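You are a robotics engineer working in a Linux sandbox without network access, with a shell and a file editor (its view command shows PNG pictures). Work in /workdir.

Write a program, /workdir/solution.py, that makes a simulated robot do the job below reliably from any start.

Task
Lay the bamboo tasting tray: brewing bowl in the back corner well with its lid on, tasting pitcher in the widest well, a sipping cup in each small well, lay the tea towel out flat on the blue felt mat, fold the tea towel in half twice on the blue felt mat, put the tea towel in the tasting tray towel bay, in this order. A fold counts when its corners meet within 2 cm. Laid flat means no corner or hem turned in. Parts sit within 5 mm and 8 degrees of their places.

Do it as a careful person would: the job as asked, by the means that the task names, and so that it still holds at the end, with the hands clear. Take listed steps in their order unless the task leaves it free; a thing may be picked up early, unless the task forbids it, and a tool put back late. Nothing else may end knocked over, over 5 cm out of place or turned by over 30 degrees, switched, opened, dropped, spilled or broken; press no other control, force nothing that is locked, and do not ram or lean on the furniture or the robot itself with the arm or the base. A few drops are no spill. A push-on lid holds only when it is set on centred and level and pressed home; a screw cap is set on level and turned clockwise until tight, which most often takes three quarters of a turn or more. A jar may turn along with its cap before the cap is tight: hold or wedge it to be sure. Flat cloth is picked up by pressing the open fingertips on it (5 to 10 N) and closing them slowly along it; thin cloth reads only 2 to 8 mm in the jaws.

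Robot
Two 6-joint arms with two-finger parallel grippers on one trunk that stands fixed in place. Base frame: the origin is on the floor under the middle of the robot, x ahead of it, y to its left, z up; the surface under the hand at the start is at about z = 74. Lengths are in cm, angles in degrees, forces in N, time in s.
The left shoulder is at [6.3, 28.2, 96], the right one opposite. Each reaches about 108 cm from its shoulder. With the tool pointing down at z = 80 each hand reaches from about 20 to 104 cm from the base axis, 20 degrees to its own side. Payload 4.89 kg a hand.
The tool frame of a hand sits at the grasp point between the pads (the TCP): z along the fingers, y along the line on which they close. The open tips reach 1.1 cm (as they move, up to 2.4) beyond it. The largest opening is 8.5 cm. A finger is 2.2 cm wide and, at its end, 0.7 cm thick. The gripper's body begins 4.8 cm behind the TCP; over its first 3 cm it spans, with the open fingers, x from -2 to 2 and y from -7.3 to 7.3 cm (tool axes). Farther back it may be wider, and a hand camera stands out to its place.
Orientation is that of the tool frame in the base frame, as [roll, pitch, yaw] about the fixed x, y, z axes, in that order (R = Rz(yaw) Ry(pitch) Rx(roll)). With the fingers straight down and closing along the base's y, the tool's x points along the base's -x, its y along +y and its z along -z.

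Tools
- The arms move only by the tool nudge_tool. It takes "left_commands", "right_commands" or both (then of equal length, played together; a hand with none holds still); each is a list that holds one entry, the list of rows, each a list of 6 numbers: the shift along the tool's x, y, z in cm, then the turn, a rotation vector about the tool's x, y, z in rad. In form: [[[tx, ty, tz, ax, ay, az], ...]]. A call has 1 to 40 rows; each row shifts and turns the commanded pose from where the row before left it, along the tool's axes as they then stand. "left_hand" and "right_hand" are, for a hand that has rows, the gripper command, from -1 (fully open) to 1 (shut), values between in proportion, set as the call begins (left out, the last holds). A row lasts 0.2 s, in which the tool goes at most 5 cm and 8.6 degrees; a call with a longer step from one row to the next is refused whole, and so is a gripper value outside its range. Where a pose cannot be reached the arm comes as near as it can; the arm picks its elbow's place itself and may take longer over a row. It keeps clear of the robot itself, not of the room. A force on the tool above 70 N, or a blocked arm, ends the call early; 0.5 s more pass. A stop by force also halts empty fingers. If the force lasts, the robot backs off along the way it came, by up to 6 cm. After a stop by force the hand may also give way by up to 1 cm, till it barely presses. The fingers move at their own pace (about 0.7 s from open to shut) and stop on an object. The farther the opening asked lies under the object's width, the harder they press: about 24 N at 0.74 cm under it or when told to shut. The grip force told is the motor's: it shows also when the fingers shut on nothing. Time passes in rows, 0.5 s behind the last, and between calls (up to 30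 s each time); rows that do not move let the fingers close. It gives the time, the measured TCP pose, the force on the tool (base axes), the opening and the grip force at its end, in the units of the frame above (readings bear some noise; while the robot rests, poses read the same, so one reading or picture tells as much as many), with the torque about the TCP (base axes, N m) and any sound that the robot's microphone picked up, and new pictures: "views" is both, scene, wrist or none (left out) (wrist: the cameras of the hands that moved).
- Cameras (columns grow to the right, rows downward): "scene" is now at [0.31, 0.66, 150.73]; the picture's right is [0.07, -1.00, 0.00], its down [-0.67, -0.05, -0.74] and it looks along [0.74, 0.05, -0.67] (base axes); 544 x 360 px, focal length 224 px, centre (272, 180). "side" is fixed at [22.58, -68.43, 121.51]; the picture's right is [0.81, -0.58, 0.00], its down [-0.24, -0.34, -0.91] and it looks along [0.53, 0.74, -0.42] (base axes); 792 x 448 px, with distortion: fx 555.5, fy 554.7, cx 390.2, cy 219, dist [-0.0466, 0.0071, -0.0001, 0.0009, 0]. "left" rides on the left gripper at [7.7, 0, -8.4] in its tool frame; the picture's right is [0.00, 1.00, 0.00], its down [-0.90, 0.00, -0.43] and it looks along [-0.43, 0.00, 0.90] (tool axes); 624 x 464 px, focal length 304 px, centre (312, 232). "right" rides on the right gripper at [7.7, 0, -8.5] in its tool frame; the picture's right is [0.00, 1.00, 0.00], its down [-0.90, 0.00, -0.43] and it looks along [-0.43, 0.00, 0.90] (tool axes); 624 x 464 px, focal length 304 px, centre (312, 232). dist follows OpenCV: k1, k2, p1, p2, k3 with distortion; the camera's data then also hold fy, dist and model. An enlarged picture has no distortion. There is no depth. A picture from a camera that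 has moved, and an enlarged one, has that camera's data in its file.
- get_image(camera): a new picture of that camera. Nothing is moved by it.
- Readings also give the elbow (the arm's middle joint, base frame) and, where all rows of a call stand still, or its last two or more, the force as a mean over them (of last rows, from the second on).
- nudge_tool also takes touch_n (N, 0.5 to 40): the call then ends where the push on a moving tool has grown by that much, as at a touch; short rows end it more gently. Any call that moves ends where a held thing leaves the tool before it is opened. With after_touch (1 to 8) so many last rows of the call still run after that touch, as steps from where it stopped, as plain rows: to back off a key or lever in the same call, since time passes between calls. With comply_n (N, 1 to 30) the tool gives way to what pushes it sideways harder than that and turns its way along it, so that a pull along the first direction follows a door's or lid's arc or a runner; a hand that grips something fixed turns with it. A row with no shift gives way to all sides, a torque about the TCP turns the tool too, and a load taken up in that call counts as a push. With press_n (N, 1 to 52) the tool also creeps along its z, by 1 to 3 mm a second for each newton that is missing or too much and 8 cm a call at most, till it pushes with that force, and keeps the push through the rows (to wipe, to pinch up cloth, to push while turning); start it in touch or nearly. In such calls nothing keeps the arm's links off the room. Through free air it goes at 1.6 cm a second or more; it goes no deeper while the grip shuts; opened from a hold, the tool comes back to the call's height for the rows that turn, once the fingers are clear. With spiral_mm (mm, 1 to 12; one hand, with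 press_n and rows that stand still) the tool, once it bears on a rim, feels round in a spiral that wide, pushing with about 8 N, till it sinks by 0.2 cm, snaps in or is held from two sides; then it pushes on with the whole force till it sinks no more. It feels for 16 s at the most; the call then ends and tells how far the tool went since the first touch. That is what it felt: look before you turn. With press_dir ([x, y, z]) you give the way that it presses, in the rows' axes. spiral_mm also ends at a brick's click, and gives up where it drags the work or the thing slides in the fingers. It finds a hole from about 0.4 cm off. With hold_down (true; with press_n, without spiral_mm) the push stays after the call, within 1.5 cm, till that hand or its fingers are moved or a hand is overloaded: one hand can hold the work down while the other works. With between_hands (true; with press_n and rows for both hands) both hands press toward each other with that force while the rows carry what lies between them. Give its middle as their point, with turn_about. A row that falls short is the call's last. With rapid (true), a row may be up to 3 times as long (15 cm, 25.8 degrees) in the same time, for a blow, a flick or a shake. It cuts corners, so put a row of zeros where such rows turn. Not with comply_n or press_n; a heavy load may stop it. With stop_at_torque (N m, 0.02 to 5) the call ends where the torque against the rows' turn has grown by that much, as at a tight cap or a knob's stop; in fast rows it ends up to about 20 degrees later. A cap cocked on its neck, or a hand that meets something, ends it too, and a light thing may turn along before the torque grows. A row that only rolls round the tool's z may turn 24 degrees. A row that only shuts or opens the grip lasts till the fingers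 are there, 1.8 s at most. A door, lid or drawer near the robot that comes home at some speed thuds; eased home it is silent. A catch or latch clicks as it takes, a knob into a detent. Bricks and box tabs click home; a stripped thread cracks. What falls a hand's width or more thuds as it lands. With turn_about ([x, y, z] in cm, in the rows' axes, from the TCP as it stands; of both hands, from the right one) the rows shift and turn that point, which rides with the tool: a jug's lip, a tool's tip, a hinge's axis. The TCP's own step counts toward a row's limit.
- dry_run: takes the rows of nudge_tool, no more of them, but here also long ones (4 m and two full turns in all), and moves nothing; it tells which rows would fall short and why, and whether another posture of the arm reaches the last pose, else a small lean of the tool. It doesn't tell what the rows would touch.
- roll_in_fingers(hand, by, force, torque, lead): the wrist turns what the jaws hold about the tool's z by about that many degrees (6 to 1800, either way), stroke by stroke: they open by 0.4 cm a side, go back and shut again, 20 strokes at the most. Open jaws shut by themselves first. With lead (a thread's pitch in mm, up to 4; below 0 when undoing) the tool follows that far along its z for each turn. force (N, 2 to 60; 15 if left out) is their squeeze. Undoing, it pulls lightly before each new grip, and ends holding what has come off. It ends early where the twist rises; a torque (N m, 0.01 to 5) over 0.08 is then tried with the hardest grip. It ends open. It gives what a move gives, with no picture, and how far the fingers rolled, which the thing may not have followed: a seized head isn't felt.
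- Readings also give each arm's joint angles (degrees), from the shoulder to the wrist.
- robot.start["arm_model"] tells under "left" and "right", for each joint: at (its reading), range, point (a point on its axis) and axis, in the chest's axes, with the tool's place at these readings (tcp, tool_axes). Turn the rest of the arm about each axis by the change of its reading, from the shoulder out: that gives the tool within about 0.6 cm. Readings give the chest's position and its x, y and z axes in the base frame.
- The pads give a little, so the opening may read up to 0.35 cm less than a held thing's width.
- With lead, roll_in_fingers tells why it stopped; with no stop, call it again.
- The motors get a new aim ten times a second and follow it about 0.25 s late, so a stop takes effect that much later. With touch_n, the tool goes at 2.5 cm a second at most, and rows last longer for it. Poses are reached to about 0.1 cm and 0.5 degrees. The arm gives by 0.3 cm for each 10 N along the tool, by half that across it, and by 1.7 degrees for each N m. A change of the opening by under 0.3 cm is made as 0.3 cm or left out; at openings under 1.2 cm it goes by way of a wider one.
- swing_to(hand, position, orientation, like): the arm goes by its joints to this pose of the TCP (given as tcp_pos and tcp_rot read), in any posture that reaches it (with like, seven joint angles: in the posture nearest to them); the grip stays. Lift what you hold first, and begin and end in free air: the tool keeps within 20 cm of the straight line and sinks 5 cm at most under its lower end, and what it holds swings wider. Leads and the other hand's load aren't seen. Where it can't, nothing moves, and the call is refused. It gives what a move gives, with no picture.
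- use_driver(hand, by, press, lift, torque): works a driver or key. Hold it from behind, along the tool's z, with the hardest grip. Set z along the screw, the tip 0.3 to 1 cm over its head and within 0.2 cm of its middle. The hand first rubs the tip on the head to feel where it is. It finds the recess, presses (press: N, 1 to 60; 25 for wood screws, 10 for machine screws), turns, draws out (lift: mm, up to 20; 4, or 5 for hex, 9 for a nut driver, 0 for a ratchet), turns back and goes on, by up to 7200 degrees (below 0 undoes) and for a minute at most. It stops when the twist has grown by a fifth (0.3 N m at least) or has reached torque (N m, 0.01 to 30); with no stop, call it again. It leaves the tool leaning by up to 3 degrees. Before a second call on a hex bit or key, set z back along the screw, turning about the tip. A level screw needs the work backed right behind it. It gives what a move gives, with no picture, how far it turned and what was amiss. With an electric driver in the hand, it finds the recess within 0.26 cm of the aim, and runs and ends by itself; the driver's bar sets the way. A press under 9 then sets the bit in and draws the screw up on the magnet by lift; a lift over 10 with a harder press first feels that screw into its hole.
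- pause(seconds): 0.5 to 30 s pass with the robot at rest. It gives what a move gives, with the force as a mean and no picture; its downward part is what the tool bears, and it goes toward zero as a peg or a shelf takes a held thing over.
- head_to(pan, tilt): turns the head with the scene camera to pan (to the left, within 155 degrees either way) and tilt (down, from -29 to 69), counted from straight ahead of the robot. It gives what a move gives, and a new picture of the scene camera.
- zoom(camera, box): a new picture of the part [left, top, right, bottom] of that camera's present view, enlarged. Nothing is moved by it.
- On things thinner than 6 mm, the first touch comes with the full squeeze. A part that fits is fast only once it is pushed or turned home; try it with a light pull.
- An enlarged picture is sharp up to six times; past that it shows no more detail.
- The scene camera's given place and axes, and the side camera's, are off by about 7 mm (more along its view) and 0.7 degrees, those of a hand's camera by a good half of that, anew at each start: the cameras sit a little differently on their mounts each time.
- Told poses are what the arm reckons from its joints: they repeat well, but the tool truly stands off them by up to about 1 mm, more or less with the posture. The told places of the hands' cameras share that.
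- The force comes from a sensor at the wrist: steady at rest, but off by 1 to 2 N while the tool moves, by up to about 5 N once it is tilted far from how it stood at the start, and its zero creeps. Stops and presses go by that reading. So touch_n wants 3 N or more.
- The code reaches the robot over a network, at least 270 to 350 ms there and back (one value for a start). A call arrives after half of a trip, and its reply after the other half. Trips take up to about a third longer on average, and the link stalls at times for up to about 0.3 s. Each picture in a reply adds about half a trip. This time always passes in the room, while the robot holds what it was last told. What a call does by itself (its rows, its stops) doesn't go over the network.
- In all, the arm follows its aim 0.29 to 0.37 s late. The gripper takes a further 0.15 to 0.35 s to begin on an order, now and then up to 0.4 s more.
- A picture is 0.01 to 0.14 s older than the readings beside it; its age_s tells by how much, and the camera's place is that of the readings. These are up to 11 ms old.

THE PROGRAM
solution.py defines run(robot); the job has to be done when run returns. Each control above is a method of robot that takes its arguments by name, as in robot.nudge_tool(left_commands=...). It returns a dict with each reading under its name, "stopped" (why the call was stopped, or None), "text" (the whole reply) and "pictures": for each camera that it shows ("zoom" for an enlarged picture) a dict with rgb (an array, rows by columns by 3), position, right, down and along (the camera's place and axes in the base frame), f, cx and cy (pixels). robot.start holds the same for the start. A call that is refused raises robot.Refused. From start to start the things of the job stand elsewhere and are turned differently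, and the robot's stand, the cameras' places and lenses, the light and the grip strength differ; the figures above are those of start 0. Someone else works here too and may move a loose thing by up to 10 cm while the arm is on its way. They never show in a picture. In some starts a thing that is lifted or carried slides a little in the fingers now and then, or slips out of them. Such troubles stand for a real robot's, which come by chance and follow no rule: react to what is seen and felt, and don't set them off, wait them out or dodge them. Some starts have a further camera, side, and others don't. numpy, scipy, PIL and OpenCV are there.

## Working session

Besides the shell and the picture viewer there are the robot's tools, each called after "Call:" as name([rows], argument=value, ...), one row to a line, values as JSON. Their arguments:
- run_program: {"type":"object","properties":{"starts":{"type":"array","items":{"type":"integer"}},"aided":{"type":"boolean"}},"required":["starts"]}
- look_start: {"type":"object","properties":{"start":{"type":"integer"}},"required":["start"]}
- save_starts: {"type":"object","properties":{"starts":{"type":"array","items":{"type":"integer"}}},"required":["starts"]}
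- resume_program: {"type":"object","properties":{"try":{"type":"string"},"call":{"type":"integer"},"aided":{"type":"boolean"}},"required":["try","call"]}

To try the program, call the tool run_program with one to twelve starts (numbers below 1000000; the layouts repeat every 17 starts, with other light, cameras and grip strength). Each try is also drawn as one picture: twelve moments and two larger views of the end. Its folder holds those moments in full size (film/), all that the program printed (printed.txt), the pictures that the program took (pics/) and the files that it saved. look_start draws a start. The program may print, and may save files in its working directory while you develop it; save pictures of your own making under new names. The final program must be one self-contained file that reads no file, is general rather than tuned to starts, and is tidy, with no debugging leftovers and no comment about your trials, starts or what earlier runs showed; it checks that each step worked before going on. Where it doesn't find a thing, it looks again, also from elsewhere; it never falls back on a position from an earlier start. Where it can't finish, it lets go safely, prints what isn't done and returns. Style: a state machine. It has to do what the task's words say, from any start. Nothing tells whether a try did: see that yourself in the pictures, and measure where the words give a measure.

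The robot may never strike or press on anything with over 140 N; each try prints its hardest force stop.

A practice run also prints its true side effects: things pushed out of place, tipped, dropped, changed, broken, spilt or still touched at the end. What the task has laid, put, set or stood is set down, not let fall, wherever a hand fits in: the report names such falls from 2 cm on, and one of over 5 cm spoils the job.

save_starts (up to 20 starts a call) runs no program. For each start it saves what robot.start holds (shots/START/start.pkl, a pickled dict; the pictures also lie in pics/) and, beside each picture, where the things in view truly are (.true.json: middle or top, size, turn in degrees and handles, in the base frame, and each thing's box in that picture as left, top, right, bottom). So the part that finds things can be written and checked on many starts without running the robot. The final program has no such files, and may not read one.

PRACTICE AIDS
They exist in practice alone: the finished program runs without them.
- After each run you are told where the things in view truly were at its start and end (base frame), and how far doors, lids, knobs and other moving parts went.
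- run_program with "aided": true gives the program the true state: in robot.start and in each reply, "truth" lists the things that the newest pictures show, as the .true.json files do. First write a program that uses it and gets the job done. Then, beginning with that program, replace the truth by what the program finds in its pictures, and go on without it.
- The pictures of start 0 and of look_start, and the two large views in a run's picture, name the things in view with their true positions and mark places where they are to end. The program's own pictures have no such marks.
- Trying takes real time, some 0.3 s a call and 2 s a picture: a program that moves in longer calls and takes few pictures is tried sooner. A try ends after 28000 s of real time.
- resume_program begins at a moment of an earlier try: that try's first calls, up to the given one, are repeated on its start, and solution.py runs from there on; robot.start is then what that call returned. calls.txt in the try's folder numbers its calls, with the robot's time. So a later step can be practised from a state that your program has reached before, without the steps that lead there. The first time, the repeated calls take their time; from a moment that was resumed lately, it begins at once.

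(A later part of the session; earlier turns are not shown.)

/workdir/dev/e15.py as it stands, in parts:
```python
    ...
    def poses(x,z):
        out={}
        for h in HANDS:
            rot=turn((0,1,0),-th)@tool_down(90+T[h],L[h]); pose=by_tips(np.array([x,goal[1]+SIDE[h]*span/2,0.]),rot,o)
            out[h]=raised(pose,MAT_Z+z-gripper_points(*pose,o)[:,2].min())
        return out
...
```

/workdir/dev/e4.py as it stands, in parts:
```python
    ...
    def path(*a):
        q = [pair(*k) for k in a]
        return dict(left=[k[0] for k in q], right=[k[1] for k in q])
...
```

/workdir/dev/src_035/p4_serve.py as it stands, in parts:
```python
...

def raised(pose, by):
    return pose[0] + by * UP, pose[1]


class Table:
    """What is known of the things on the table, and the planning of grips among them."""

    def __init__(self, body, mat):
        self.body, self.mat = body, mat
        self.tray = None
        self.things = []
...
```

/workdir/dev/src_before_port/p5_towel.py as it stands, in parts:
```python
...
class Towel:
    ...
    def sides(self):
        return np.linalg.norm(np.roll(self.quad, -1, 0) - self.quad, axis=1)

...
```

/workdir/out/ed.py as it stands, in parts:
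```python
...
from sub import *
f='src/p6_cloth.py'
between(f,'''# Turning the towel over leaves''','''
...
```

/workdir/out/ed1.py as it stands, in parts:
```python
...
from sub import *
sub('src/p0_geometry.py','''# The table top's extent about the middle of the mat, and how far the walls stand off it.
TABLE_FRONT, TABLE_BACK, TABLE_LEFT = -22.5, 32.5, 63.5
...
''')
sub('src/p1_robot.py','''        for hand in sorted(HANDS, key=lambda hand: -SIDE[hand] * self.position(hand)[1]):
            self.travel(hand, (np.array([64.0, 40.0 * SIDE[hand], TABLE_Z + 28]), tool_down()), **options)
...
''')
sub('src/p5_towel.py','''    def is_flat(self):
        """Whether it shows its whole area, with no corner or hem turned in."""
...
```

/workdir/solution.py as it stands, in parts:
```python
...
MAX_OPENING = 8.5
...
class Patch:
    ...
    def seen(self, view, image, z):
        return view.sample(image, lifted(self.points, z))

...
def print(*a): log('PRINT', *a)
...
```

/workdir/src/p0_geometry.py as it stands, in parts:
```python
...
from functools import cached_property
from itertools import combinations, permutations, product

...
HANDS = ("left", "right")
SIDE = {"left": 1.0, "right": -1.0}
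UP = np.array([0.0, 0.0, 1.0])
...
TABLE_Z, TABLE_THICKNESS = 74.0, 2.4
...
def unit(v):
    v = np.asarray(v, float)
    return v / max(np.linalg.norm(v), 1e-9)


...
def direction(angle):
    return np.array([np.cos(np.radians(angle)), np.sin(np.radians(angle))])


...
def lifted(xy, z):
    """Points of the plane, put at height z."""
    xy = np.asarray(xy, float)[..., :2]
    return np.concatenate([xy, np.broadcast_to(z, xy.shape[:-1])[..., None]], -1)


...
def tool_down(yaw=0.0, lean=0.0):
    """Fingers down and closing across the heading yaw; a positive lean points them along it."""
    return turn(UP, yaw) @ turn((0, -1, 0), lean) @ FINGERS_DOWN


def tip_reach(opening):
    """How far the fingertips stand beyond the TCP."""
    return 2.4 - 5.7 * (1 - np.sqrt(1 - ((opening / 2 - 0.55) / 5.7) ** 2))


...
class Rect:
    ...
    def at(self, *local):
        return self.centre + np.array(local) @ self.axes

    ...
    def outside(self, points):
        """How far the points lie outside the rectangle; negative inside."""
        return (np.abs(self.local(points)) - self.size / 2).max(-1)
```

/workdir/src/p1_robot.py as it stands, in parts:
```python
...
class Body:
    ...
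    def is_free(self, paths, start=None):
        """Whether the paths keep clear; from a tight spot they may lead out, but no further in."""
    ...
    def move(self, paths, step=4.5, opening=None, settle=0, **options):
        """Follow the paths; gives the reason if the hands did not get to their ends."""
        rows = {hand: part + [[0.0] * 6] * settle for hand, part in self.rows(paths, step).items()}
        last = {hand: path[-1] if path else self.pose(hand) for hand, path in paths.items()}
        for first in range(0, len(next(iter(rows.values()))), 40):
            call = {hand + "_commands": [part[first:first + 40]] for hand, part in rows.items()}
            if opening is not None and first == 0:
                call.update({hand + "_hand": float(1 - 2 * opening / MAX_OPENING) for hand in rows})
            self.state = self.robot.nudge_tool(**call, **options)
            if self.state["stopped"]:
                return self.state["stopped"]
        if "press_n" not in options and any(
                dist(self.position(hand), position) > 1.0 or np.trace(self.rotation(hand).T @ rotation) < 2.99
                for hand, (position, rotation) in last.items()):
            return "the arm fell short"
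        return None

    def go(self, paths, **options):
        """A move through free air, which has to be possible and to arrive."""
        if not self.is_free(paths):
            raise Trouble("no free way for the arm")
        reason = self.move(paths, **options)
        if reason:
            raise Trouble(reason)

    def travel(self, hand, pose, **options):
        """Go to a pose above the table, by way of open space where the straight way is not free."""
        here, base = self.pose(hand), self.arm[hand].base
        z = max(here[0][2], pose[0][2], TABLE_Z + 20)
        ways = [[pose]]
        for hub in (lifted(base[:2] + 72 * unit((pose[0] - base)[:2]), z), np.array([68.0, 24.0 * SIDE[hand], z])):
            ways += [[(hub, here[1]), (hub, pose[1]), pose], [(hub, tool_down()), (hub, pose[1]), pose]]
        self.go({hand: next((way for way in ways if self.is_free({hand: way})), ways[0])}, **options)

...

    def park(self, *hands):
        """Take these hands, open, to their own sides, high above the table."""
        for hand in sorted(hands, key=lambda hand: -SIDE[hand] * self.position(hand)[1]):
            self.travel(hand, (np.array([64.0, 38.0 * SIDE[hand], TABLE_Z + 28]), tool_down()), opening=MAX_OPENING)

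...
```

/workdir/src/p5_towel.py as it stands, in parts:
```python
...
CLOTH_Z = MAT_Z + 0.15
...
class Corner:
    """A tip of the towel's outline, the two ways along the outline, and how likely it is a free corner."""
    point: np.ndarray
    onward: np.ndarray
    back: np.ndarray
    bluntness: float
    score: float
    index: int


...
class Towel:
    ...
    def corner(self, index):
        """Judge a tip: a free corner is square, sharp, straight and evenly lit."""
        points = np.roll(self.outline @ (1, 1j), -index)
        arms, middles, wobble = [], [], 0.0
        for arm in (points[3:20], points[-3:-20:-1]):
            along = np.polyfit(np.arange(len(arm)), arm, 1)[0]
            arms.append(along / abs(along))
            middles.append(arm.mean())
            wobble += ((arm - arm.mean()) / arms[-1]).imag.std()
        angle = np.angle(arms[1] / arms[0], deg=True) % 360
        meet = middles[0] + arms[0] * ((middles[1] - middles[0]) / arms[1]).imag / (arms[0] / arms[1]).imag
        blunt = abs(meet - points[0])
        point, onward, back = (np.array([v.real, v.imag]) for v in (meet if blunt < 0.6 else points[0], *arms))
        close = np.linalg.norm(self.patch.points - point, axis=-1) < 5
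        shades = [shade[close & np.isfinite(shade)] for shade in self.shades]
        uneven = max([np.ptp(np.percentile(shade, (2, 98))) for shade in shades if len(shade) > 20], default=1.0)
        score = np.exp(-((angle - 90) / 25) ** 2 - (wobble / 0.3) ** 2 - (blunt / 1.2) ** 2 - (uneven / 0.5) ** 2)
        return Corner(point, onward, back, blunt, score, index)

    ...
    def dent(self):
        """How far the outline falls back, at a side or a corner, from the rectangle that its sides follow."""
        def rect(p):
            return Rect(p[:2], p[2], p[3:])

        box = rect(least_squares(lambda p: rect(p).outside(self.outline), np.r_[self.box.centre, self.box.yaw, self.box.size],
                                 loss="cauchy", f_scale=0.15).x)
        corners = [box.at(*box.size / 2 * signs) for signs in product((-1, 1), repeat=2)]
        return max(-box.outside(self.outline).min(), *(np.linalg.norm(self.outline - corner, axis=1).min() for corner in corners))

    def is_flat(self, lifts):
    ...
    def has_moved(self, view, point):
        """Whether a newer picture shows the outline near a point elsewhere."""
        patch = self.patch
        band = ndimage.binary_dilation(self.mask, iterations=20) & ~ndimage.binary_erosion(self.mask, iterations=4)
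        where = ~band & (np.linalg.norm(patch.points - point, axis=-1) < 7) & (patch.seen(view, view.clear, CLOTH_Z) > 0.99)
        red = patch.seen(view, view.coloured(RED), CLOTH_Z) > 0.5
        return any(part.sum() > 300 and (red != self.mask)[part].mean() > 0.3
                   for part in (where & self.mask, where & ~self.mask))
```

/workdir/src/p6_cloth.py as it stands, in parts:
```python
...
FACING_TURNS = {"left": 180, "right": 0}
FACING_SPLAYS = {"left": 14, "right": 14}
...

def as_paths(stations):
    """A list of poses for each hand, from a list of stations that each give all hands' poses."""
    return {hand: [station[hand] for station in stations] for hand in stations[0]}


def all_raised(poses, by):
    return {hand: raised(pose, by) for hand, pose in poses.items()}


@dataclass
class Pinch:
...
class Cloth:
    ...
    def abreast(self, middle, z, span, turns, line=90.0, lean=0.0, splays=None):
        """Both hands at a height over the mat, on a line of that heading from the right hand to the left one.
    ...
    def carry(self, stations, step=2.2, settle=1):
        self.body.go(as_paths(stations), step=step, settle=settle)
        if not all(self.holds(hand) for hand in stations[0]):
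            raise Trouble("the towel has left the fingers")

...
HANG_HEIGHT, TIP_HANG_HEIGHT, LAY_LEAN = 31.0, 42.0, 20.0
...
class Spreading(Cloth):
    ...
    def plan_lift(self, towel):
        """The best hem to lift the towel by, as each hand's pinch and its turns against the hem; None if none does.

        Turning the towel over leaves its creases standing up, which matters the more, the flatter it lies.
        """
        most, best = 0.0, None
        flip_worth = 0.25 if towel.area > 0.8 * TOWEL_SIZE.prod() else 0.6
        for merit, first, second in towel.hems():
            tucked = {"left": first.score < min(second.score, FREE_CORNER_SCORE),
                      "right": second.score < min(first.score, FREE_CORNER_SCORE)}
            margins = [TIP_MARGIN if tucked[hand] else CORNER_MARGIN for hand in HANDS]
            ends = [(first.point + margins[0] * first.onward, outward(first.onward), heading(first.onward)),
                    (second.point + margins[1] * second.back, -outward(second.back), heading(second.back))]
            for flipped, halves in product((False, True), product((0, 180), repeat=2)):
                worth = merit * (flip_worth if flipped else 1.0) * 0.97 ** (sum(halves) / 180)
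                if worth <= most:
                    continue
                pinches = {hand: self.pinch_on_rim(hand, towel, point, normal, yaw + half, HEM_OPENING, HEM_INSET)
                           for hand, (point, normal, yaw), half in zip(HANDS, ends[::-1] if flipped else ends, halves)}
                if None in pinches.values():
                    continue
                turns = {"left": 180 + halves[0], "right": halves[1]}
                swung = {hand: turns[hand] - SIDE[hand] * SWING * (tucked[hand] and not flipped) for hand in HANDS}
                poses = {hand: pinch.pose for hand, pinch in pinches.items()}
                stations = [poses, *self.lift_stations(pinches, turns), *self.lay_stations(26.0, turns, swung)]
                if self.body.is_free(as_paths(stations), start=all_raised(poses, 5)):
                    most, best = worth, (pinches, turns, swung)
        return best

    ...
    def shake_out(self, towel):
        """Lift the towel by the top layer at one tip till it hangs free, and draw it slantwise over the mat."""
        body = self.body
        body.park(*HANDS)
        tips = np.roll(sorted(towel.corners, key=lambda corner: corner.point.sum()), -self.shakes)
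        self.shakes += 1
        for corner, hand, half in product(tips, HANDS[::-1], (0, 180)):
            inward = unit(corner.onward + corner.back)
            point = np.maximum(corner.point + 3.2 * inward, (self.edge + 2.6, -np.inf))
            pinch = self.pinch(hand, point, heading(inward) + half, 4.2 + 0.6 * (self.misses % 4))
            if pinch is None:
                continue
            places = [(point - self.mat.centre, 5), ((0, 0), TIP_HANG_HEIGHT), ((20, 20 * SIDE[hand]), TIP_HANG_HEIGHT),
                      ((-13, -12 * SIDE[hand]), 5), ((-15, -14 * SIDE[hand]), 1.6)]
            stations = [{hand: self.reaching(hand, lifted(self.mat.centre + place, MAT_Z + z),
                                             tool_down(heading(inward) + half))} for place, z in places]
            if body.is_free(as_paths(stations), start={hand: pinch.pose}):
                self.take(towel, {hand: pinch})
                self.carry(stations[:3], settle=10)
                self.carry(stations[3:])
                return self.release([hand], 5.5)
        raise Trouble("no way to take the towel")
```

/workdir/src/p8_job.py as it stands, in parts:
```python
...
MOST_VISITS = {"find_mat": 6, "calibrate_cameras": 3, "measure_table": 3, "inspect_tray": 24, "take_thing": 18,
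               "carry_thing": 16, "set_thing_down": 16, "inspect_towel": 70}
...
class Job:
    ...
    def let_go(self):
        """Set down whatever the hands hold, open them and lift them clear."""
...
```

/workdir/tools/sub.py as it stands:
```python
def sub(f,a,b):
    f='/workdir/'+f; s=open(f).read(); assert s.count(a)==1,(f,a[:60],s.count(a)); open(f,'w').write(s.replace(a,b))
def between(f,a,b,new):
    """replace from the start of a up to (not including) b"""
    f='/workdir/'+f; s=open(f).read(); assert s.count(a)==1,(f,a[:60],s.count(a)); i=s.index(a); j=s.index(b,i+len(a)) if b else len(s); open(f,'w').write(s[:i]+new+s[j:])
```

```bash
cd /workdir && cat src/p7_fold.py src/p8_job.py
```

```text
# ---------------------------------------------------------------- folding and stowing the towel

# Along its length the cloth droops sooner than across it, so it is to stand out less.
STRIP_OVERHANGS, SQUARE_OVERHANG = (3.4, 2.8), 3.6
# The fold gives under the pushing fingers, and more so on the right, where its layers lie loose.
PUSH_LEAN, PUSH_SLACK = -40.0, {"left": 1.15, "right": 1.5}
# Over the bay the left hand stands more upright, to keep clear of the tea things.
BAY_SPLAYS = {"left": 4, "right": 20}


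def halved(size, axis):
    return size / np.where(np.arange(2) == axis, 2, 1)


class Folding(Spreading):
    """The two folds, and the way of the folded towel into the bay."""

    def fold_flat(self, towel, length):
        """Lift the flat towel by its middle line till both halves hang, and draw it down to the left."""
        turns, (far_right, far_left, near_left, near_right) = dict.fromkeys(HANDS, 180), towel.quad
        half = length / 2 - 0.1
        ends = {"left": far_left + half * unit(near_left - far_left),
                "right": far_right + half * unit(near_right - far_right)}
        line = heading(ends["left"] - ends["right"])
        self.take(towel, {hand: self.pinch_on_rim(hand, towel, end, SIDE[hand] * direction(line), line + 180, 4.0, 1.6)
                          for hand, end in ends.items()})
        left, right = (self.tips(hand)[:2] for hand in HANDS)
        middle, span, line = (left + right) / 2, dist(left, right) - 0.2, heading(left - right)
        goal = self.mat.centre + (-2.5, 5.5)
        above = goal - (0, half + 3)
        self.carry([self.abreast(middle, 1.7, span, turns, line)]
                   + [self.abreast(middle + share * (above - middle), half + 0.5, span, turns,
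                                   line + share * wrap(180 - line)) for share in np.linspace(0, 1, 5)])
        self.carry([self.abreast(goal - (0, short), z, span, turns, 180, lean)
                    for short, z, lean in ((half - 1, half - 3, 0), (3.5, 3.5, 15), (0, 1.3, 15))], step=1.2)
        self.release(HANDS, 2.6)

    def slide_strip(self, towel, overhangs, wanted):
        """Take the once folded towel by its spine and slide it out over the edge."""
        _, far, near, _ = towel.quad
        along = unit(far - near)
        self.take(towel, {hand: self.pinch_on_rim(hand, towel, point, -outward(along), heading(along), 3.0, 0.6)
                          for hand, point in (("left", near + 1.9 * along), ("right", far - 1.9 * along))})
        by = np.array([np.mean(list(overhangs.values())) - wanted, 0.0, 0.0])
        start = {hand: raised(self.body.pose(hand), 0.4) for hand in HANDS}
        self.carry([start, {hand: (position + by, rotation) for hand, (position, rotation) in start.items()}], step=1.0)
        self.release(HANDS, 2.6)

    def push_square(self, towel, overhangs, wanted):
        """Push the twice folded towel out over the edge from behind; the fingers lean over it and keep it down."""
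        ys = {hand: towel.centre[1] + 4.2 * SIDE[hand] for hand in HANDS}
        starts = {hand: towel.extent(y)[1] + 1.5 for hand, y in ys.items()}
        ends = {hand: max(starts[hand] - PUSH_SLACK[hand] + overhangs[hand] - wanted, self.edge + 8.0)
                for hand in HANDS}

        def behind(xs, back, z):
            poses = self.facing({hand: np.array([xs[hand] + back, ys[hand]]) for hand in HANDS}, 0.0, PUSH_LEAN)
            return {hand: raised(pose, MAT_Z + z - gripper_points(*pose, 0.0)[:, 2].min())
                    for hand, pose in poses.items()}

        self.body.travel_both(behind(starts, 1.6, 5.0), opening=0.0)
        self.body.go(as_paths([behind(starts, 1.6, 1.0)]), step=2.0)
        self.body.move(as_paths([behind(starts, 1.6, 0.08)]), step=0.4, touch_n=3)
        self.body.go(as_paths([behind(starts, 0.0, 0.1), behind(ends, 0.0, 0.1)]), step=0.6)
        self.body.go(as_paths([behind(ends, 2.0, 0.5), behind(ends, 2.0, 7.0)]), step=1.5)

    def fold_strip(self, towel, overhangs, lengths):
        """Hang the strip by one end, lay the other end down, go over it and bring the held end back onto it."""
        self.clamp(towel, overhangs, 2)
        corners = {hand: np.array([towel.extent(y)[1] - lengths[hand] - self.edge + 1.0,
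                                   y + SIDE[hand] * CLAMP_MARGIN - self.tips(hand)[1]])
                   for hand, y in self.lanes(towel).items()}
        length = np.mean(list(lengths.values()))
        free = length + np.mean([corner[0] for corner in corners.values()])
        half, span = free - length / 2, self.span()
        self.carry([self.held_at(*station) for station in ((2, 5, -60), (5, 15, -35), (8, free + 2.5, 0),
                                                           (6, free + 1.5, 0))], step=2.0)
        self.carry([self.held_at(*station) for station in ((9.5, free - 3, 0), (free + 1.5, 11, 8), (free + 4.5, 10, 8),
                                                           (free - 1, half - 0.5, -5))], step=1.5)
        laid = Towel([self.body.look(hand) for hand in HANDS], np.array([self.edge + 16, towel.centre[1]]))
        left, right = (point - corners[hand] for hand, point in laid.near_corners().items())
        middle, line = (left + right) / 2, heading(left - right)
        self.carry([self.abreast(middle + short * direction(line - 90), z, span, FACING_TURNS, line, lean, FACING_SPLAYS)
                    for short, z, lean in ((0.45 * half, 0.72 * half, -25), (1.6, 4.2, -48), (0.1, 1.9, -62))],
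                   step=1.2)
        self.release(HANDS, 1.5)

    def stow(self, towel, overhangs, length, bay):
        """Hang the folded towel by its open end over the bay's far side and draw it down into it."""
        self.clamp(towel, overhangs, 4)
        free = length + 1.0 - np.mean(list(overhangs.values()))
        span, end = self.span(), length / 2 - free + 0.7

        def over_bay(x, z, lean):
            return self.abreast(bay.at(x, 0.7), z, span, FACING_TURNS, bay.yaw + 90, lean, BAY_SPLAYS)

        self.carry([self.held_at(2, 5, -60), self.held_at(6, free + 5, -15), over_bay(10, free + 5, -10),
                    over_bay(10, free + 2, -10)], step=2.0)
        self.carry([over_bay(9, free + 0.4, -15), over_bay(5.2, free - 2.5, -25), over_bay(end + 2.7, 4.0, -45),
                    over_bay(end, 2.4, -52)], step=1.2)
        self.body.hold(HANDS, rows=2, opening=1.5)
        self.lift_upper_fingers(3.0)
        self.release(HANDS, 4.5)


# ---------------------------------------------------------------- the job

STEPS = ("lay the tea things in the tray", "lay the towel out flat on the mat", "fold the towel in half",
         "fold it in half again", "put it in the bay")
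CRUMPLED, SPREAD, FOLDED_ONCE, FOLDED_TWICE, STOWED = range(5)
MOST_VISITS = {"find_mat": 6, "calibrate_cameras": 3, "measure_table": 3, "inspect_tray": 24, "take_thing": 18,
               "carry_thing": 16, "set_thing_down": 16, "inspect_towel": 70}
# So often a step with the towel is tried before the towel is spread anew.
MOST_TRIES = 3


class Job:
    """A state machine: each state is a method that does one step, checks it and gives the next state."""

    def __init__(self, robot):
        self.robot = robot
        self.body = Body(robot)
        self.mat = self.table = self.cloth = None
        self.mat_views = []
        self.visits, self.tries = Counter(), Counter()
        self.fallback = self.find_mat
        self.tray_laid, self.stage = False, CRUMPLED
        self.bowl_offset = np.zeros(2)
        self.thing = self.grip = self.turn_by = self.target = None
        self.towel = self.towel_place = self.flat_size = self.lengths = self.overhangs = self.wanted = None
        self.area_at_lift = 0.0

    def run(self):
        state = self.find_mat
        while state is not None and self.visits[state.__name__] < MOST_VISITS.get(state.__name__, 12):
            self.visits[state.__name__] += 1
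            self.tries[state.__name__] += 1
            try:
                state = state()
            except (Trouble, self.robot.Refused) as trouble:
                print(f"{state.__name__}: {trouble}")
                self.let_go()
                state = self.find_towel if isinstance(trouble, Lost) else self.fallback
        self.let_go()
        left_over = STEPS[:1] * (not self.tray_laid) + STEPS[1 + self.stage:]
        print("Not done: " + "; ".join(left_over) if left_over else "Done.")

    def let_go(self):
        """Set down whatever the hands hold, open them and lift them clear."""
        body = self.body
        if self.fallback == self.inspect_towel:
            self.cloth.put_down()
        for hand in HANDS:
            if body.squeeze(hand) > 2 and body.opening(hand) > 1.2:
                body.shift([hand], (TABLE_Z + 2 - body.position(hand)[2]) * UP, step=0.3, touch_n=4)
                body.hold([hand], opening=min(body.opening(hand) + 1.8, MAX_OPENING))
            if body.position(hand)[2] < TABLE_Z + 14:
                body.shift([hand], (TABLE_Z + 15 - body.position(hand)[2]) * UP)
            if body.opening(hand) < MAX_OPENING - 0.3:
                body.hold([hand], opening=MAX_OPENING)

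    def look_around(self, attempt):
        """A picture from the head, which turns elsewhere with each attempt."""
        return self.body.overview(pan=(-30, 0, 30)[attempt % 3])

    # ---- finding the work place

    def find_mat(self):
        """Find the mat with the head's camera, turning the head if it isn't in the picture."""
        view = self.look_around(self.visits["find_mat"])
        view = replace(view, clear=(view.hsv[..., 0] > 211).astype(np.float32) + (view.hsv[..., 0] < 190))
        self.mat = rough_place([view], BLUE, MAT_Z, Rect(np.array([82.0, 0.0]), 0.0, np.array([70.0, 150.0])), 6.0)
        if self.mat is None:
            return self.find_mat
        return self.calibrate_cameras

    def calibrate_cameras(self):
        """Each hand looks at the mat from several sides, which shows how its camera is really mounted."""
        body = self.body
        for hand, other in (("right", "left"), ("left", "right")):
            body.park(other)
            body.camera_error[hand], views = np.zeros(6), []
            for x, y, z, yaw, lean in ((-4, 3, 29, 80, 0), (-11, 8, 26, 0, 0), (0, 0, 14, 0, 0),
                                       (-1, 3, 16, -90, -15), (-4, 3, 29, -90, 0)):
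                place = lifted(self.mat.centre + (x, y * SIDE[hand]), TABLE_Z + z)
                body.travel(hand, (place, tool_down(yaw * SIDE[hand], lean)), opening=MAX_OPENING, settle=1)
                views.append(body.look(hand))
            result = calibrate(views, self.mat.centre)
            if result is None:
                raise Trouble("the mat's outline is not clear")
            body.camera_error[hand], self.mat = result
            self.mat_views += [view.shifted(body.camera_error[hand]) for view in views]
        return self.measure_table

    def look_down(self, places):
        """The left hand's pictures from over these places, which count from the middle of the mat."""
        body, views = self.body, []
        for place in sorted(places, key=lambda place: place[1], reverse=body.position("left")[1] > 22):
            body.travel("left", (lifted(self.mat.centre + place, TABLE_Z + 23), tool_down(-110, -25)),
                        opening=MAX_OPENING, settle=1)
            views.append(body.look("left"))
        return views

    def measure_table(self):
        """Find the table's front edge, over which the towel is to stand out, and the edges by the walls."""
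        body, mat = self.body, self.mat
        self.fallback = self.measure_table
        views = self.mat_views + self.look_down(np.array([(-1, 16), (13, 41)]) - 4 * self.visits["measure_table"])
        front, back, left = (table_edge(views, mat.centre + start, np.array(way)) for start, way in (
            ((-mat.size[0] / 2 - 1, 0), (-1, 0)), ((mat.size[0] / 2 + 1, 0), (1, 0)), ((15, 42), (0, 1))))
        body.walls = np.array([back, left]) + WALL_GAP
        self.table, self.cloth = Table(body, mat), Folding(body, mat, front)
        return self.inspect_tray

    # ---- the tea things

    def survey(self):
        """Look over the table's left part, and from further places if something is missing."""
        table, views = self.table, []
        area = Rect(self.mat.centre + (5, 25), 0.0, np.array([58.0, 80.0]))
        for places in (((-1, 8), (5, 24), (9, 41), (-5, 41)), ((-12, -5), (-8, 20), (10, 30), (-8, 48))):
            views += self.look_down(places)
            tray = find_tray(views, area, table.tray)
            if tray is None:
                continue
            table.tray = tray
            table.things = find_things(views, area, table.tray, self.mat)
            lid = self.seated(LID, lifted(table.tray.at(*WELLS[0][1]), WELL_Z + LID_SEAT), 1.5)
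            if lid is not None:
                table.things = [thing for thing in table.things if thing.kind is not BOWL]
                table.things.append(Thing(BOWL, lifted(table.tray.at(*WELLS[0][1] + self.bowl_offset), WELL_Z)))
            if len(table.things) + (self.grip is not None) >= sum(kind.count for kind in KINDS):
                break
        if tray is None:
            raise Trouble("the tray is not to be seen")
        return views

    def seated(self, kind, goal, within=0.35):
        return next((thing for thing in self.table.things if thing.kind is kind
                     and dist(thing.foot[:2], goal[:2]) < within and abs(thing.foot[2] - goal[2]) < 0.5), None)

    def goal(self, kind, well):
        if kind is LID:
            return lifted(self.table.tray.at(*well + self.bowl_offset), WELL_Z + LID_SEAT)
        return lifted(self.table.tray.at(*well), WELL_Z)

    def inspect_tray(self):
        """See which things sit in their places, and choose the next one."""
        self.grip, self.tray_laid, self.fallback = None, False, self.inspect_tray
        self.body.park("right")
        views, table, done = self.survey(), self.table, []
        for kind, well, _ in (WELLS[0], (LID, *WELLS[0][1:]), *WELLS[1:]):
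            goal = self.goal(kind, well)
            thing = self.seated(kind, goal)
            if thing is None:
                break
            done.append(thing)
            if kind is BOWL:
                self.bowl_offset = table.tray.local(thing.foot) - well
        else:
            self.tray_laid = True
            return self.withdraw if self.stage == STOWED else self.find_towel
        spare = [thing for thing in table.things if thing.kind is kind and not any(thing is d for d in done)]
        if not spare:
            raise Trouble(f"the {kind.name} is not to be seen")
        self.thing, self.target = min(spare, key=lambda thing: dist(thing.foot, goal)), goal
        self.turn_by = wrap(table.tray.yaw - spout_heading(views, self.thing)) if kind is PITCHER else None
        return self.take_thing

    def ignored(self):
        """The things that the held one may come close to."""
        return [self.thing] + [thing for thing in self.table.things if thing.kind is BOWL and self.thing.kind is LID
                               and thing.foot[2] > TABLE_Z + 1]

    def take_thing(self):
        """Come down on the thing, looking again on the way, and grip it."""
        body, table, thing = self.body, self.table, self.thing
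        kind = thing.kind
        grip = table.plan_grip(thing, self.target, self.ignored(), self.turn_by)
        if grip is None:
            self.target, self.turn_by = table.free_spot(thing), None
            grip = table.plan_grip(thing, self.target, self.ignored(), None)
        if grip is None:
            raise Trouble(f"no way to take the {kind.name}")
        body.travel("left", raised(grip.pose(thing.foot), HOVER), opening=MAX_OPENING, settle=1)
        for height in (kind.bite + 1.5, 0.0):
            view = body.look("left")
            seen = locate([view], kind, thing.foot, 1.0)
            if seen.score < LEAST_SCORE or dist(seen.foot, thing.foot) > 0.7 or self.neighbour_moved(view):
                self.let_go()
                return self.inspect_tray
            thing.foot = seen.foot
            if height:
                body.go({"left": [raised(grip.pose(thing.foot), height)]}, step=2.5, opening=grip.opening, settle=1)
        if body.move({"left": [grip.pose(thing.foot)]}, step=0.3, touch_n=5):
            if body.position("left")[2] > grip.pose(thing.foot)[0][2] + 0.4:
                raise Trouble(f"the fingers met something beside the {kind.name}")
            body.shift(["left"], 0.12 * UP)
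        body.hold(["left"], opening=max(kind.grip_width - 1.2, 0.0))
        if abs(body.opening("left") - kind.grip_width) > 0.55 or body.squeeze("left") < 5:
            body.hold(["left"], opening=grip.opening)
            raise Trouble(f"the {kind.name} is not in the fingers")
        self.grip = grip
        return self.carry_thing

    def neighbour_moved(self, view):
        """Whether a thing that this picture should show is gone from its place."""
        for thing in self.table.things:
            if (thing is not self.thing and thing.foot[2] < TABLE_Z + 1 and dist(thing.foot, self.thing.foot) < 18
                    and view.sample(view.clear, thing.rim[None]).min() > 0.9
                    and locate([view], thing.kind, thing.foot, 0.8).score < 0.7 * LEAST_SCORE):
                return True
        return False

    def carry_thing(self):
        """Lift the thing and carry it low to its place; it goes back if it slides or the tray has moved."""
        body, table, grip, thing = self.body, self.table, self.grip, self.thing
        foot = body.position("left") - grip.pose(np.zeros(3))[0]
        cost, release = table.best_release(grip, self.target, self.ignored(), self.turn_by)
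        if cost == np.inf:
            raise Trouble(f"no room to set the {thing.kind.name} down")
        path = table.carry_path(grip, foot, release, self.target, self.ignored())
        gripped = body.look("left")
        body.go({"left": path[:1]}, step=1.2, settle=2)
        if sameness(gripped, body.look("left"), thing) < LEAST_SAMENESS:
            print(f"The {thing.kind.name} has slid in the fingers.")
            self.target = foot
            return self.set_thing_down
        body.go({"left": path[1:]}, step=2.5, settle=1)
        if body.opening("left") < thing.kind.grip_width - 0.8:
            raise Trouble(f"the {thing.kind.name} has left the fingers")
        held = Thing(thing.kind, body.position("left") - release.pose(np.zeros(3))[0])
        view = body.look("left").without(np.vstack([held.rim, lifted(held.rim, held.foot[2])]))
        if table.tray.outside(self.target) < 0 and fit_tray([view], table.tray, 0.45)[1] < 0.2:
            print("The tray is no longer where it was.")
            body.go({"left": path[-2::-1]}, step=2.5)
            self.target = foot
        else:
            self.grip = release
        return self.set_thing_down

    def set_thing_down(self):
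        """Lower the thing till it touches; if it meets the edge of its seat, feel round for the lowest spot."""
        body = self.body
        position, rotation = self.grip.pose(self.target)

        def height_at(offset, rise):
            for stop, rise in ((0.7, rise), (-1.3, 0.0)):
                z = body.position("left")[2] + rise
                body.go({"left": [raised(body.pose("left"), rise), (lifted(position[:2] + offset, z), rotation)]},
                        step=0.5)
                if body.shift(["left"], (position[2] + stop - z) * UP, step=0.13, touch_n=3.5):
                    break
            return body.position("left")[2] - position[2]

        offsets = [np.zeros(2), *(0.35 * direction(np.arange(0, 360, 60)).T)]
        heights = [height_at(offsets[0], 0.0)]
        if self.table.tray.outside(self.target) < 0:
            while heights[-1] > max(0.27, heights[0] - 0.25) and len(heights) < len(offsets):
                heights.append(height_at(offsets[len(heights)], 0.9))
            if heights[-1] > max(0.27, heights[0] - 0.25):
                height_at(offsets[0], 0.9)
        body.hold(["left"], opening=self.grip.opening)
        body.shift(["left"], (HOVER - 2) * UP, step=2.0)
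        body.hold(["left"], opening=MAX_OPENING)
        return self.inspect_tray

    # ---- the towel

    def find_towel(self):
        """With the hands out of the way, the head's camera shows roughly where the towel lies."""
        self.body.park(*HANDS)
        patch = Patch(self.mat.centre, (32.0, 60.0), 0.4)
        blot, _ = red_blot(patch, [self.look_around(self.visits["find_towel"])], CLOTH_Z, self.mat.centre)
        self.towel_place, self.fallback = patch.points[blot].mean(0), self.inspect_towel
        return self.inspect_towel

    def inspect_towel(self):
        """Look at the towel, and go on with the step that suits its shape, unless that has failed too often."""
        towel = self.towel = self.cloth.look(self.towel_place)
        looked_at, self.towel_place = self.towel_place, towel.centre
        if not towel.whole and dist(looked_at, towel.centre) > 3:
            return self.inspect_towel
        stage, step = self.judge(towel)
        if stage not in (CRUMPLED, STOWED) and self.tries[step.__name__] >= MOST_TRIES:
            step = self.spread_towel
        if step == self.spread_towel and towel.outline[:, 0].min() < self.cloth.edge + 0.5:
            return self.draw_back
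        self.stage = stage
        return step

    def judge(self, towel):
        """How far the towel has come, and the step that is due."""
        on_mat = self.mat.outside(towel.outline).max() < 1.0
        if on_mat and towel.is_flat(self.visits["spread_towel"]):
            self.flat_size = np.sort(TOWEL_SIZE)[np.argsort(towel.box.size)]
            return SPREAD, self.fold_once
        if self.stage == CRUMPLED or abs(towel.box.yaw) > 20:
            return CRUMPLED, self.spread_towel
        if on_mat:
            self.lengths = {hand: np.ptp(towel.extent(y)) for hand, y in self.cloth.lanes(towel).items()}
        strip = halved(self.flat_size, 0)[::-1]
        if towel.is_folded(strip) and (on_mat or self.stage >= FOLDED_ONCE):
            ready = self.hangs_over(np.interp(strip[0], TOWEL_SIZE, STRIP_OVERHANGS), self.fold_again)
            return FOLDED_ONCE, self.fold_again if ready else self.slide_strip
        slack = 1.2 if self.stage >= FOLDED_TWICE else 0.0
        if towel.is_folded(halved(strip, 0), slack) and self.stage >= (FOLDED_ONCE if on_mat else FOLDED_TWICE):
            if bay_of(self.table.tray).outside(towel.outline).max() < 0.3:
                return STOWED, self.inspect_tray
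            if self.table.tray.outside(towel.outline).min() > 0:
                ready = self.hangs_over(SQUARE_OVERHANG, self.stow_square)
                return FOLDED_TWICE, self.stow_square if ready else self.push_square
        return CRUMPLED, self.spread_towel

    def hangs_over(self, wanted, step):
        """Whether the towel stands out over the table's edge far enough for a step; each miss asks for more."""
        self.overhangs = self.cloth.overhangs(self.towel)
        self.wanted = wanted + 0.5 * self.tries[step.__name__]
        return min(self.overhangs.values()) > self.wanted - 1.1

    def spread_towel(self):
        """Lift the towel by a hem; by one tip if there is none, or if the last lift did not open it further."""
        towel, cloth = self.towel, self.cloth
        opened = towel.area > min(1.1 * self.area_at_lift, 0.7 * TOWEL_SIZE.prod())
        lift = cloth.plan_lift(towel) if opened and self.tries["spread_towel"] <= MOST_TRIES else None
        self.stage = CRUMPLED
        if lift is None:
            cloth.shake_out(towel)
        else:
            cloth.spread(towel, *lift)
        self.area_at_lift = 0.0 if lift is None else towel.area
        self.tries.clear()
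        self.towel_place = self.mat.centre
        return self.inspect_towel

    def draw_back(self):
        self.towel_place = self.towel.centre + (12, 0)
        self.cloth.draw_back(self.towel)
        if self.visits["draw_back"] == 1:
            self.tries.clear()
        return self.inspect_towel

    def fold_once(self):
        self.towel_place = self.mat.centre
        self.cloth.fold_flat(self.towel, self.flat_size[0])
        return self.inspect_towel

    def slide_strip(self):
        self.towel_place = np.array([self.cloth.edge + 4, self.towel.centre[1]])
        self.cloth.slide_strip(self.towel, self.overhangs, self.wanted)
        return self.inspect_towel

    def fold_again(self):
        self.cloth.fold_strip(self.towel, self.overhangs, self.lengths)
        self.towel_place = np.array([self.cloth.edge + 14, self.towel.centre[1]])
        return self.find_bay

    def find_bay(self):
        """See where the tray stands now."""
        self.body.park("right")
        self.survey()
        return self.inspect_towel

    def push_square(self):
        self.towel_place = np.array([self.cloth.edge + 2, self.towel.centre[1]])
        self.cloth.push_square(self.towel, self.overhangs, self.wanted)
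        return self.inspect_towel

    def stow_square(self):
        bay = bay_of(self.table.tray)
        self.cloth.stow(self.towel, self.overhangs, np.mean(list(self.lengths.values())), bay)
        self.towel_place = bay.centre
        return self.inspect_towel

    def withdraw(self):
        self.body.park(*HANDS)


def run(robot):
    Job(robot).run()
```

```bash
cd /workdir && cat tools/sub.py tools/exp.sh && grep -n "combinations" dev/*.py | head -5 && cp -r src keep/src_042 && cat > out/e1.py <<'EOF'
import sys
sys.path.insert(0, "tools")
from sub import sub, between

sub("src/p0_geometry.py", "from itertools import combinations, permutations, product", "from itertools import permutations, product")
sub("src/p0_geometry.py", '''def tip_reach(opening):''', '''def raised(pose, by):
    return pose[0] + by * UP, pose[1]


def as_paths(stations):
    """A list of poses for each hand, from a list of stations that each give all hands' poses."""
    return {hand: [station[hand] for station in stations] for hand in stations[0]}


def tip_reach(opening):''')
sub("src/p4_serve.py", '''def raised(pose, by):
    return pose[0] + by * UP, pose[1]


''', "")
sub("src/p6_cloth.py", '''def as_paths(stations):
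    """A list of poses for each hand, from a list of stations that each give all hands' poses."""
    return {hand: [station[hand] for station in stations] for hand in stations[0]}


def all_raised(poses, by):
    return {hand: raised(pose, by) for hand, pose in poses.items()}


''', "")
sub("src/p6_cloth.py", '''                if self.body.is_free(as_paths(stations), start=all_raised(poses, 5)):''',
'''                if self.body.is_free(as_paths(stations), {hand: raised(pose, 5) for hand, pose in poses.items()}):''')
between("src/p1_robot.py", "    def travel(self, hand, pose, **options):", "    def park(self, *hands):", '''    def ways(self, hand, pose):
        """The straight path to a pose above the table, and paths through open space."""
        here, base = self.pose(hand), self.arm[hand].base
        z = max(here[0][2], pose[0][2], TABLE_Z + 20)
        ways = [[pose]]
        for hub in (lifted(base[:2] + 72 * unit((pose[0] - base)[:2]), z), np.array([68.0, 24.0 * SIDE[hand], z])):
            ways += [[(hub, here[1]), (hub, pose[1]), pose], [(hub, tool_down()), (hub, pose[1]), pose]]
        return ways

    def in_turn(self, poses):
        """All paths on which one hand after the other goes to its pose."""
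        for order in permutations(poses):
            for ways in product(*(self.ways(hand, poses[hand]) for hand in order)):
                stations = [{hand: self.pose(hand) for hand in poses}]
                for hand, pose in ((hand, pose) for hand, way in zip(order, ways) for pose in way):
                    stations.append({**stations[-1], hand: pose})
                yield as_paths(stations[1:])

    def travel(self, hand, pose, **options):
        """Go to a pose above the table by the first free way."""
        self.go(next(filter(self.is_free, self.in_turn({hand: pose})), {hand: [pose]}), **options)

    def travel_both(self, poses, **options):
        """The hands go to poses above the table: together if they can, else in turn from their own sides."""
        paths = as_paths([poses])
        if not self.is_free(paths):
            self.park(*HANDS)
            paths = next(filter(self.is_free, self.in_turn(poses)), paths)
        self.go(paths, **options)

''')
sub("src/p8_job.py", '''MOST_TRIES = 3

''', '''MOST_TRIES = 3
MOST_TROUBLES_IN_A_ROW = 6

''')
between("src/p8_job.py", "        state = self.find_mat\n        while state", "        self.let_go()\n        left_over", '''        state, troubles = self.find_mat, 0
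        while (state is not None and troubles < MOST_TROUBLES_IN_A_ROW
               and self.visits[state.__name__] < MOST_VISITS.get(state.__name__, 12)):
            self.visits[state.__name__] += 1
            self.tries[state.__name__] += 1
            try:
                state, troubles = state(), 0
            except (Trouble, self.robot.Refused) as trouble:
                print(f"{state.__name__}: {trouble}")
                self.let_go()
                state, troubles = self.find_towel if isinstance(trouble, Lost) else self.fallback, troubles + 1
''')
sub("src/p5_towel.py", '''        box = rect(least_squares(lambda p: rect(p).outside(self.outline), np.r_[self.box.centre, self.box.yaw, self.box.size],
                                 loss="cauchy", f_scale=0.15).x)
        corners = [box.at(*box.size / 2 * signs) for signs in product((-1, 1), repeat=2)]
        return max(-box.outside(self.outline).min(), *(np.linalg.norm(self.outline - corner, axis=1).min() for corner in corners))
''', '''        guess = np.r_[self.box.centre, self.box.yaw, self.box.size]
        box = rect(least_squares(lambda p: rect(p).outside(self.outline), guess, loss="cauchy", f_scale=0.15).x)
        at_corners = [np.linalg.norm(self.outline - box.at(*box.size / 2 * signs), axis=1).min()
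                      for signs in product((-1, 1), repeat=2)]
        return max(-box.outside(self.outline).min(), *at_corners)
''')
sub("src/p5_towel.py", '''        where = ~band & (np.linalg.norm(patch.points - point, axis=-1) < 7) & (patch.seen(view, view.clear, CLOTH_Z) > 0.99)
''', '''        close = np.linalg.norm(patch.points - point, axis=-1) < 7
        where = close & ~band & (patch.seen(view, view.clear, CLOTH_Z) > 0.99)
''')
sub("src/p6_cloth.py", '''            places = [(point - self.mat.centre, 5), ((0, 0), TIP_HANG_HEIGHT), ((20, 20 * SIDE[hand]), TIP_HANG_HEIGHT),
                      ((-13, -12 * SIDE[hand]), 5), ((-15, -14 * SIDE[hand]), 1.6)]
''', '''            places = [(point - self.mat.centre, 5), ((0, 0), TIP_HANG_HEIGHT),
                      ((20, 20 * SIDE[hand]), TIP_HANG_HEIGHT), ((-13, -12 * SIDE[hand]), 5),
                      ((-15, -14 * SIDE[hand]), 1.6)]
''')
sub("src/p7_fold.py", '''        self.carry([self.abreast(middle + short * direction(line - 90), z, span, FACING_TURNS, line, lean, FACING_SPLAYS)
''', '''        ahead = direction(line - 90)
        self.carry([self.abreast(middle + short * ahead, z, span, FACING_TURNS, line, lean, FACING_SPLAYS)
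''')
EOF
python out/e1.py && cat > tools/build.py <<'EOF'
import glob
parts = [open(f).read().strip("\n") for f in sorted(glob.glob("/workdir/src/p*.py"))]
open("/workdir/solution.py", "w").write("\n\n\n".join(parts) + "\n")
EOF
python tools/build.py && awk 'length>120{print FILENAME": "FNR": "length}' solution.py; python -c "import solution" && python - <<'EOF'
import ast,re
src=open('/workdir/solution.py').read()
t=ast.parse(src)
names=[]
for n in ast.walk(t):
    if isinstance(n,(ast.FunctionDef,ast.ClassDef)): names.append(n.name)
for n in t.body:
    if isinstance(n,ast.Assign):
        for x in ast.walk(n.targets[0]):
            if isinstance(x,ast.Name): names.append(x.id)
    if isinstance(n,(ast.Import,ast.ImportFrom)):
        names+= [a.asname or a.name for a in n.names]
for n in ast.walk(t):
    if isinstance(n,ast.Attribute) and isinstance(n.ctx,ast.Store): names.append(n.attr)
    if isinstance(n,ast.AnnAssign): names.append(n.target.id)
for n in sorted(set(names)):
    if len(re.findall(r'\b'+n+r'\b',src))<2: print('unused',n)
EOF
```

```text
def sub(f,a,b):
    f='/workdir/'+f; s=open(f).read(); assert s.count(a)==1,(f,a[:60],s.count(a)); open(f,'w').write(s.replace(a,b))
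def between(f,a,b,new):
    """replace from the start of a up to (not including) b"""
    f='/workdir/'+f; s=open(f).read(); assert s.count(a)==1,(f,a[:60],s.count(a)); i=s.index(a); j=s.index(b,i+len(a)) if b else len(s); open(f,'w').write(s[:i]+new+s[j:])
#!/bin/bash
# exp.sh file... : all src, plus helpers and the experiment
cd /workdir; cat src/p*.py dev/dbg.py "$@" > solution.py; python3 -m py_compile solution.py && date
dev/common.py:26:    O=own(r); return {f'{a}{b}':(round(dist(O[a,:2],O[b,:2]),1),round(dist(O[a],O[b]),1)) for a,b in combinations(range(4),2) if dist(O[a],O[b])<9}
dev/e13.py:48:    O=own(r); return {f'{a}{b}':round(dist(O[a],O[b]),1) for a,b in combinations(range(4),2) if dist(O[a],O[b])<9}
dev/h.py:7:    O=own(); return {f'{a}{b}':round(dist(O[a],O[b]),1) for a,b in combinations(range(4),2) if dist(O[a],O[b])<(9 if R_['j'].visits['fold_again']==0 else 99)}
unused bluntness
```

```bash
cd /workdir && cat > out/e2.py <<'EOF'
import sys
sys.path.insert(0, "tools")
from sub import sub, between
sub("src/p5_towel.py", "    bluntness: float\n", "")
sub("src/p5_towel.py", "Corner(point, onward, back, blunt, score, index)", "Corner(point, onward, back, score, index)")
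sub("src/p1_robot.py", '''call.update({hand + "_hand": float(1 - 2 * opening / MAX_OPENING) for hand in rows})''',
 '''call.update({hand + "_hand": float(np.clip(1 - 2 * opening / MAX_OPENING, -1, 1)) for hand in rows})''')
sub("src/p8_job.py", "except (Trouble, self.robot.Refused) as trouble:", "except (Trouble, ValueError, self.robot.Refused) as trouble:")
EOF
python out/e2.py && sed -i '1i from itertools import combinations' dev/h.py && python tools/build.py && awk 'length>120{print FILENAME": "FNR": "length}' solution.py; python -c "import solution" && cp solution.py keep/sol043.py
```

```text
(no output)
```

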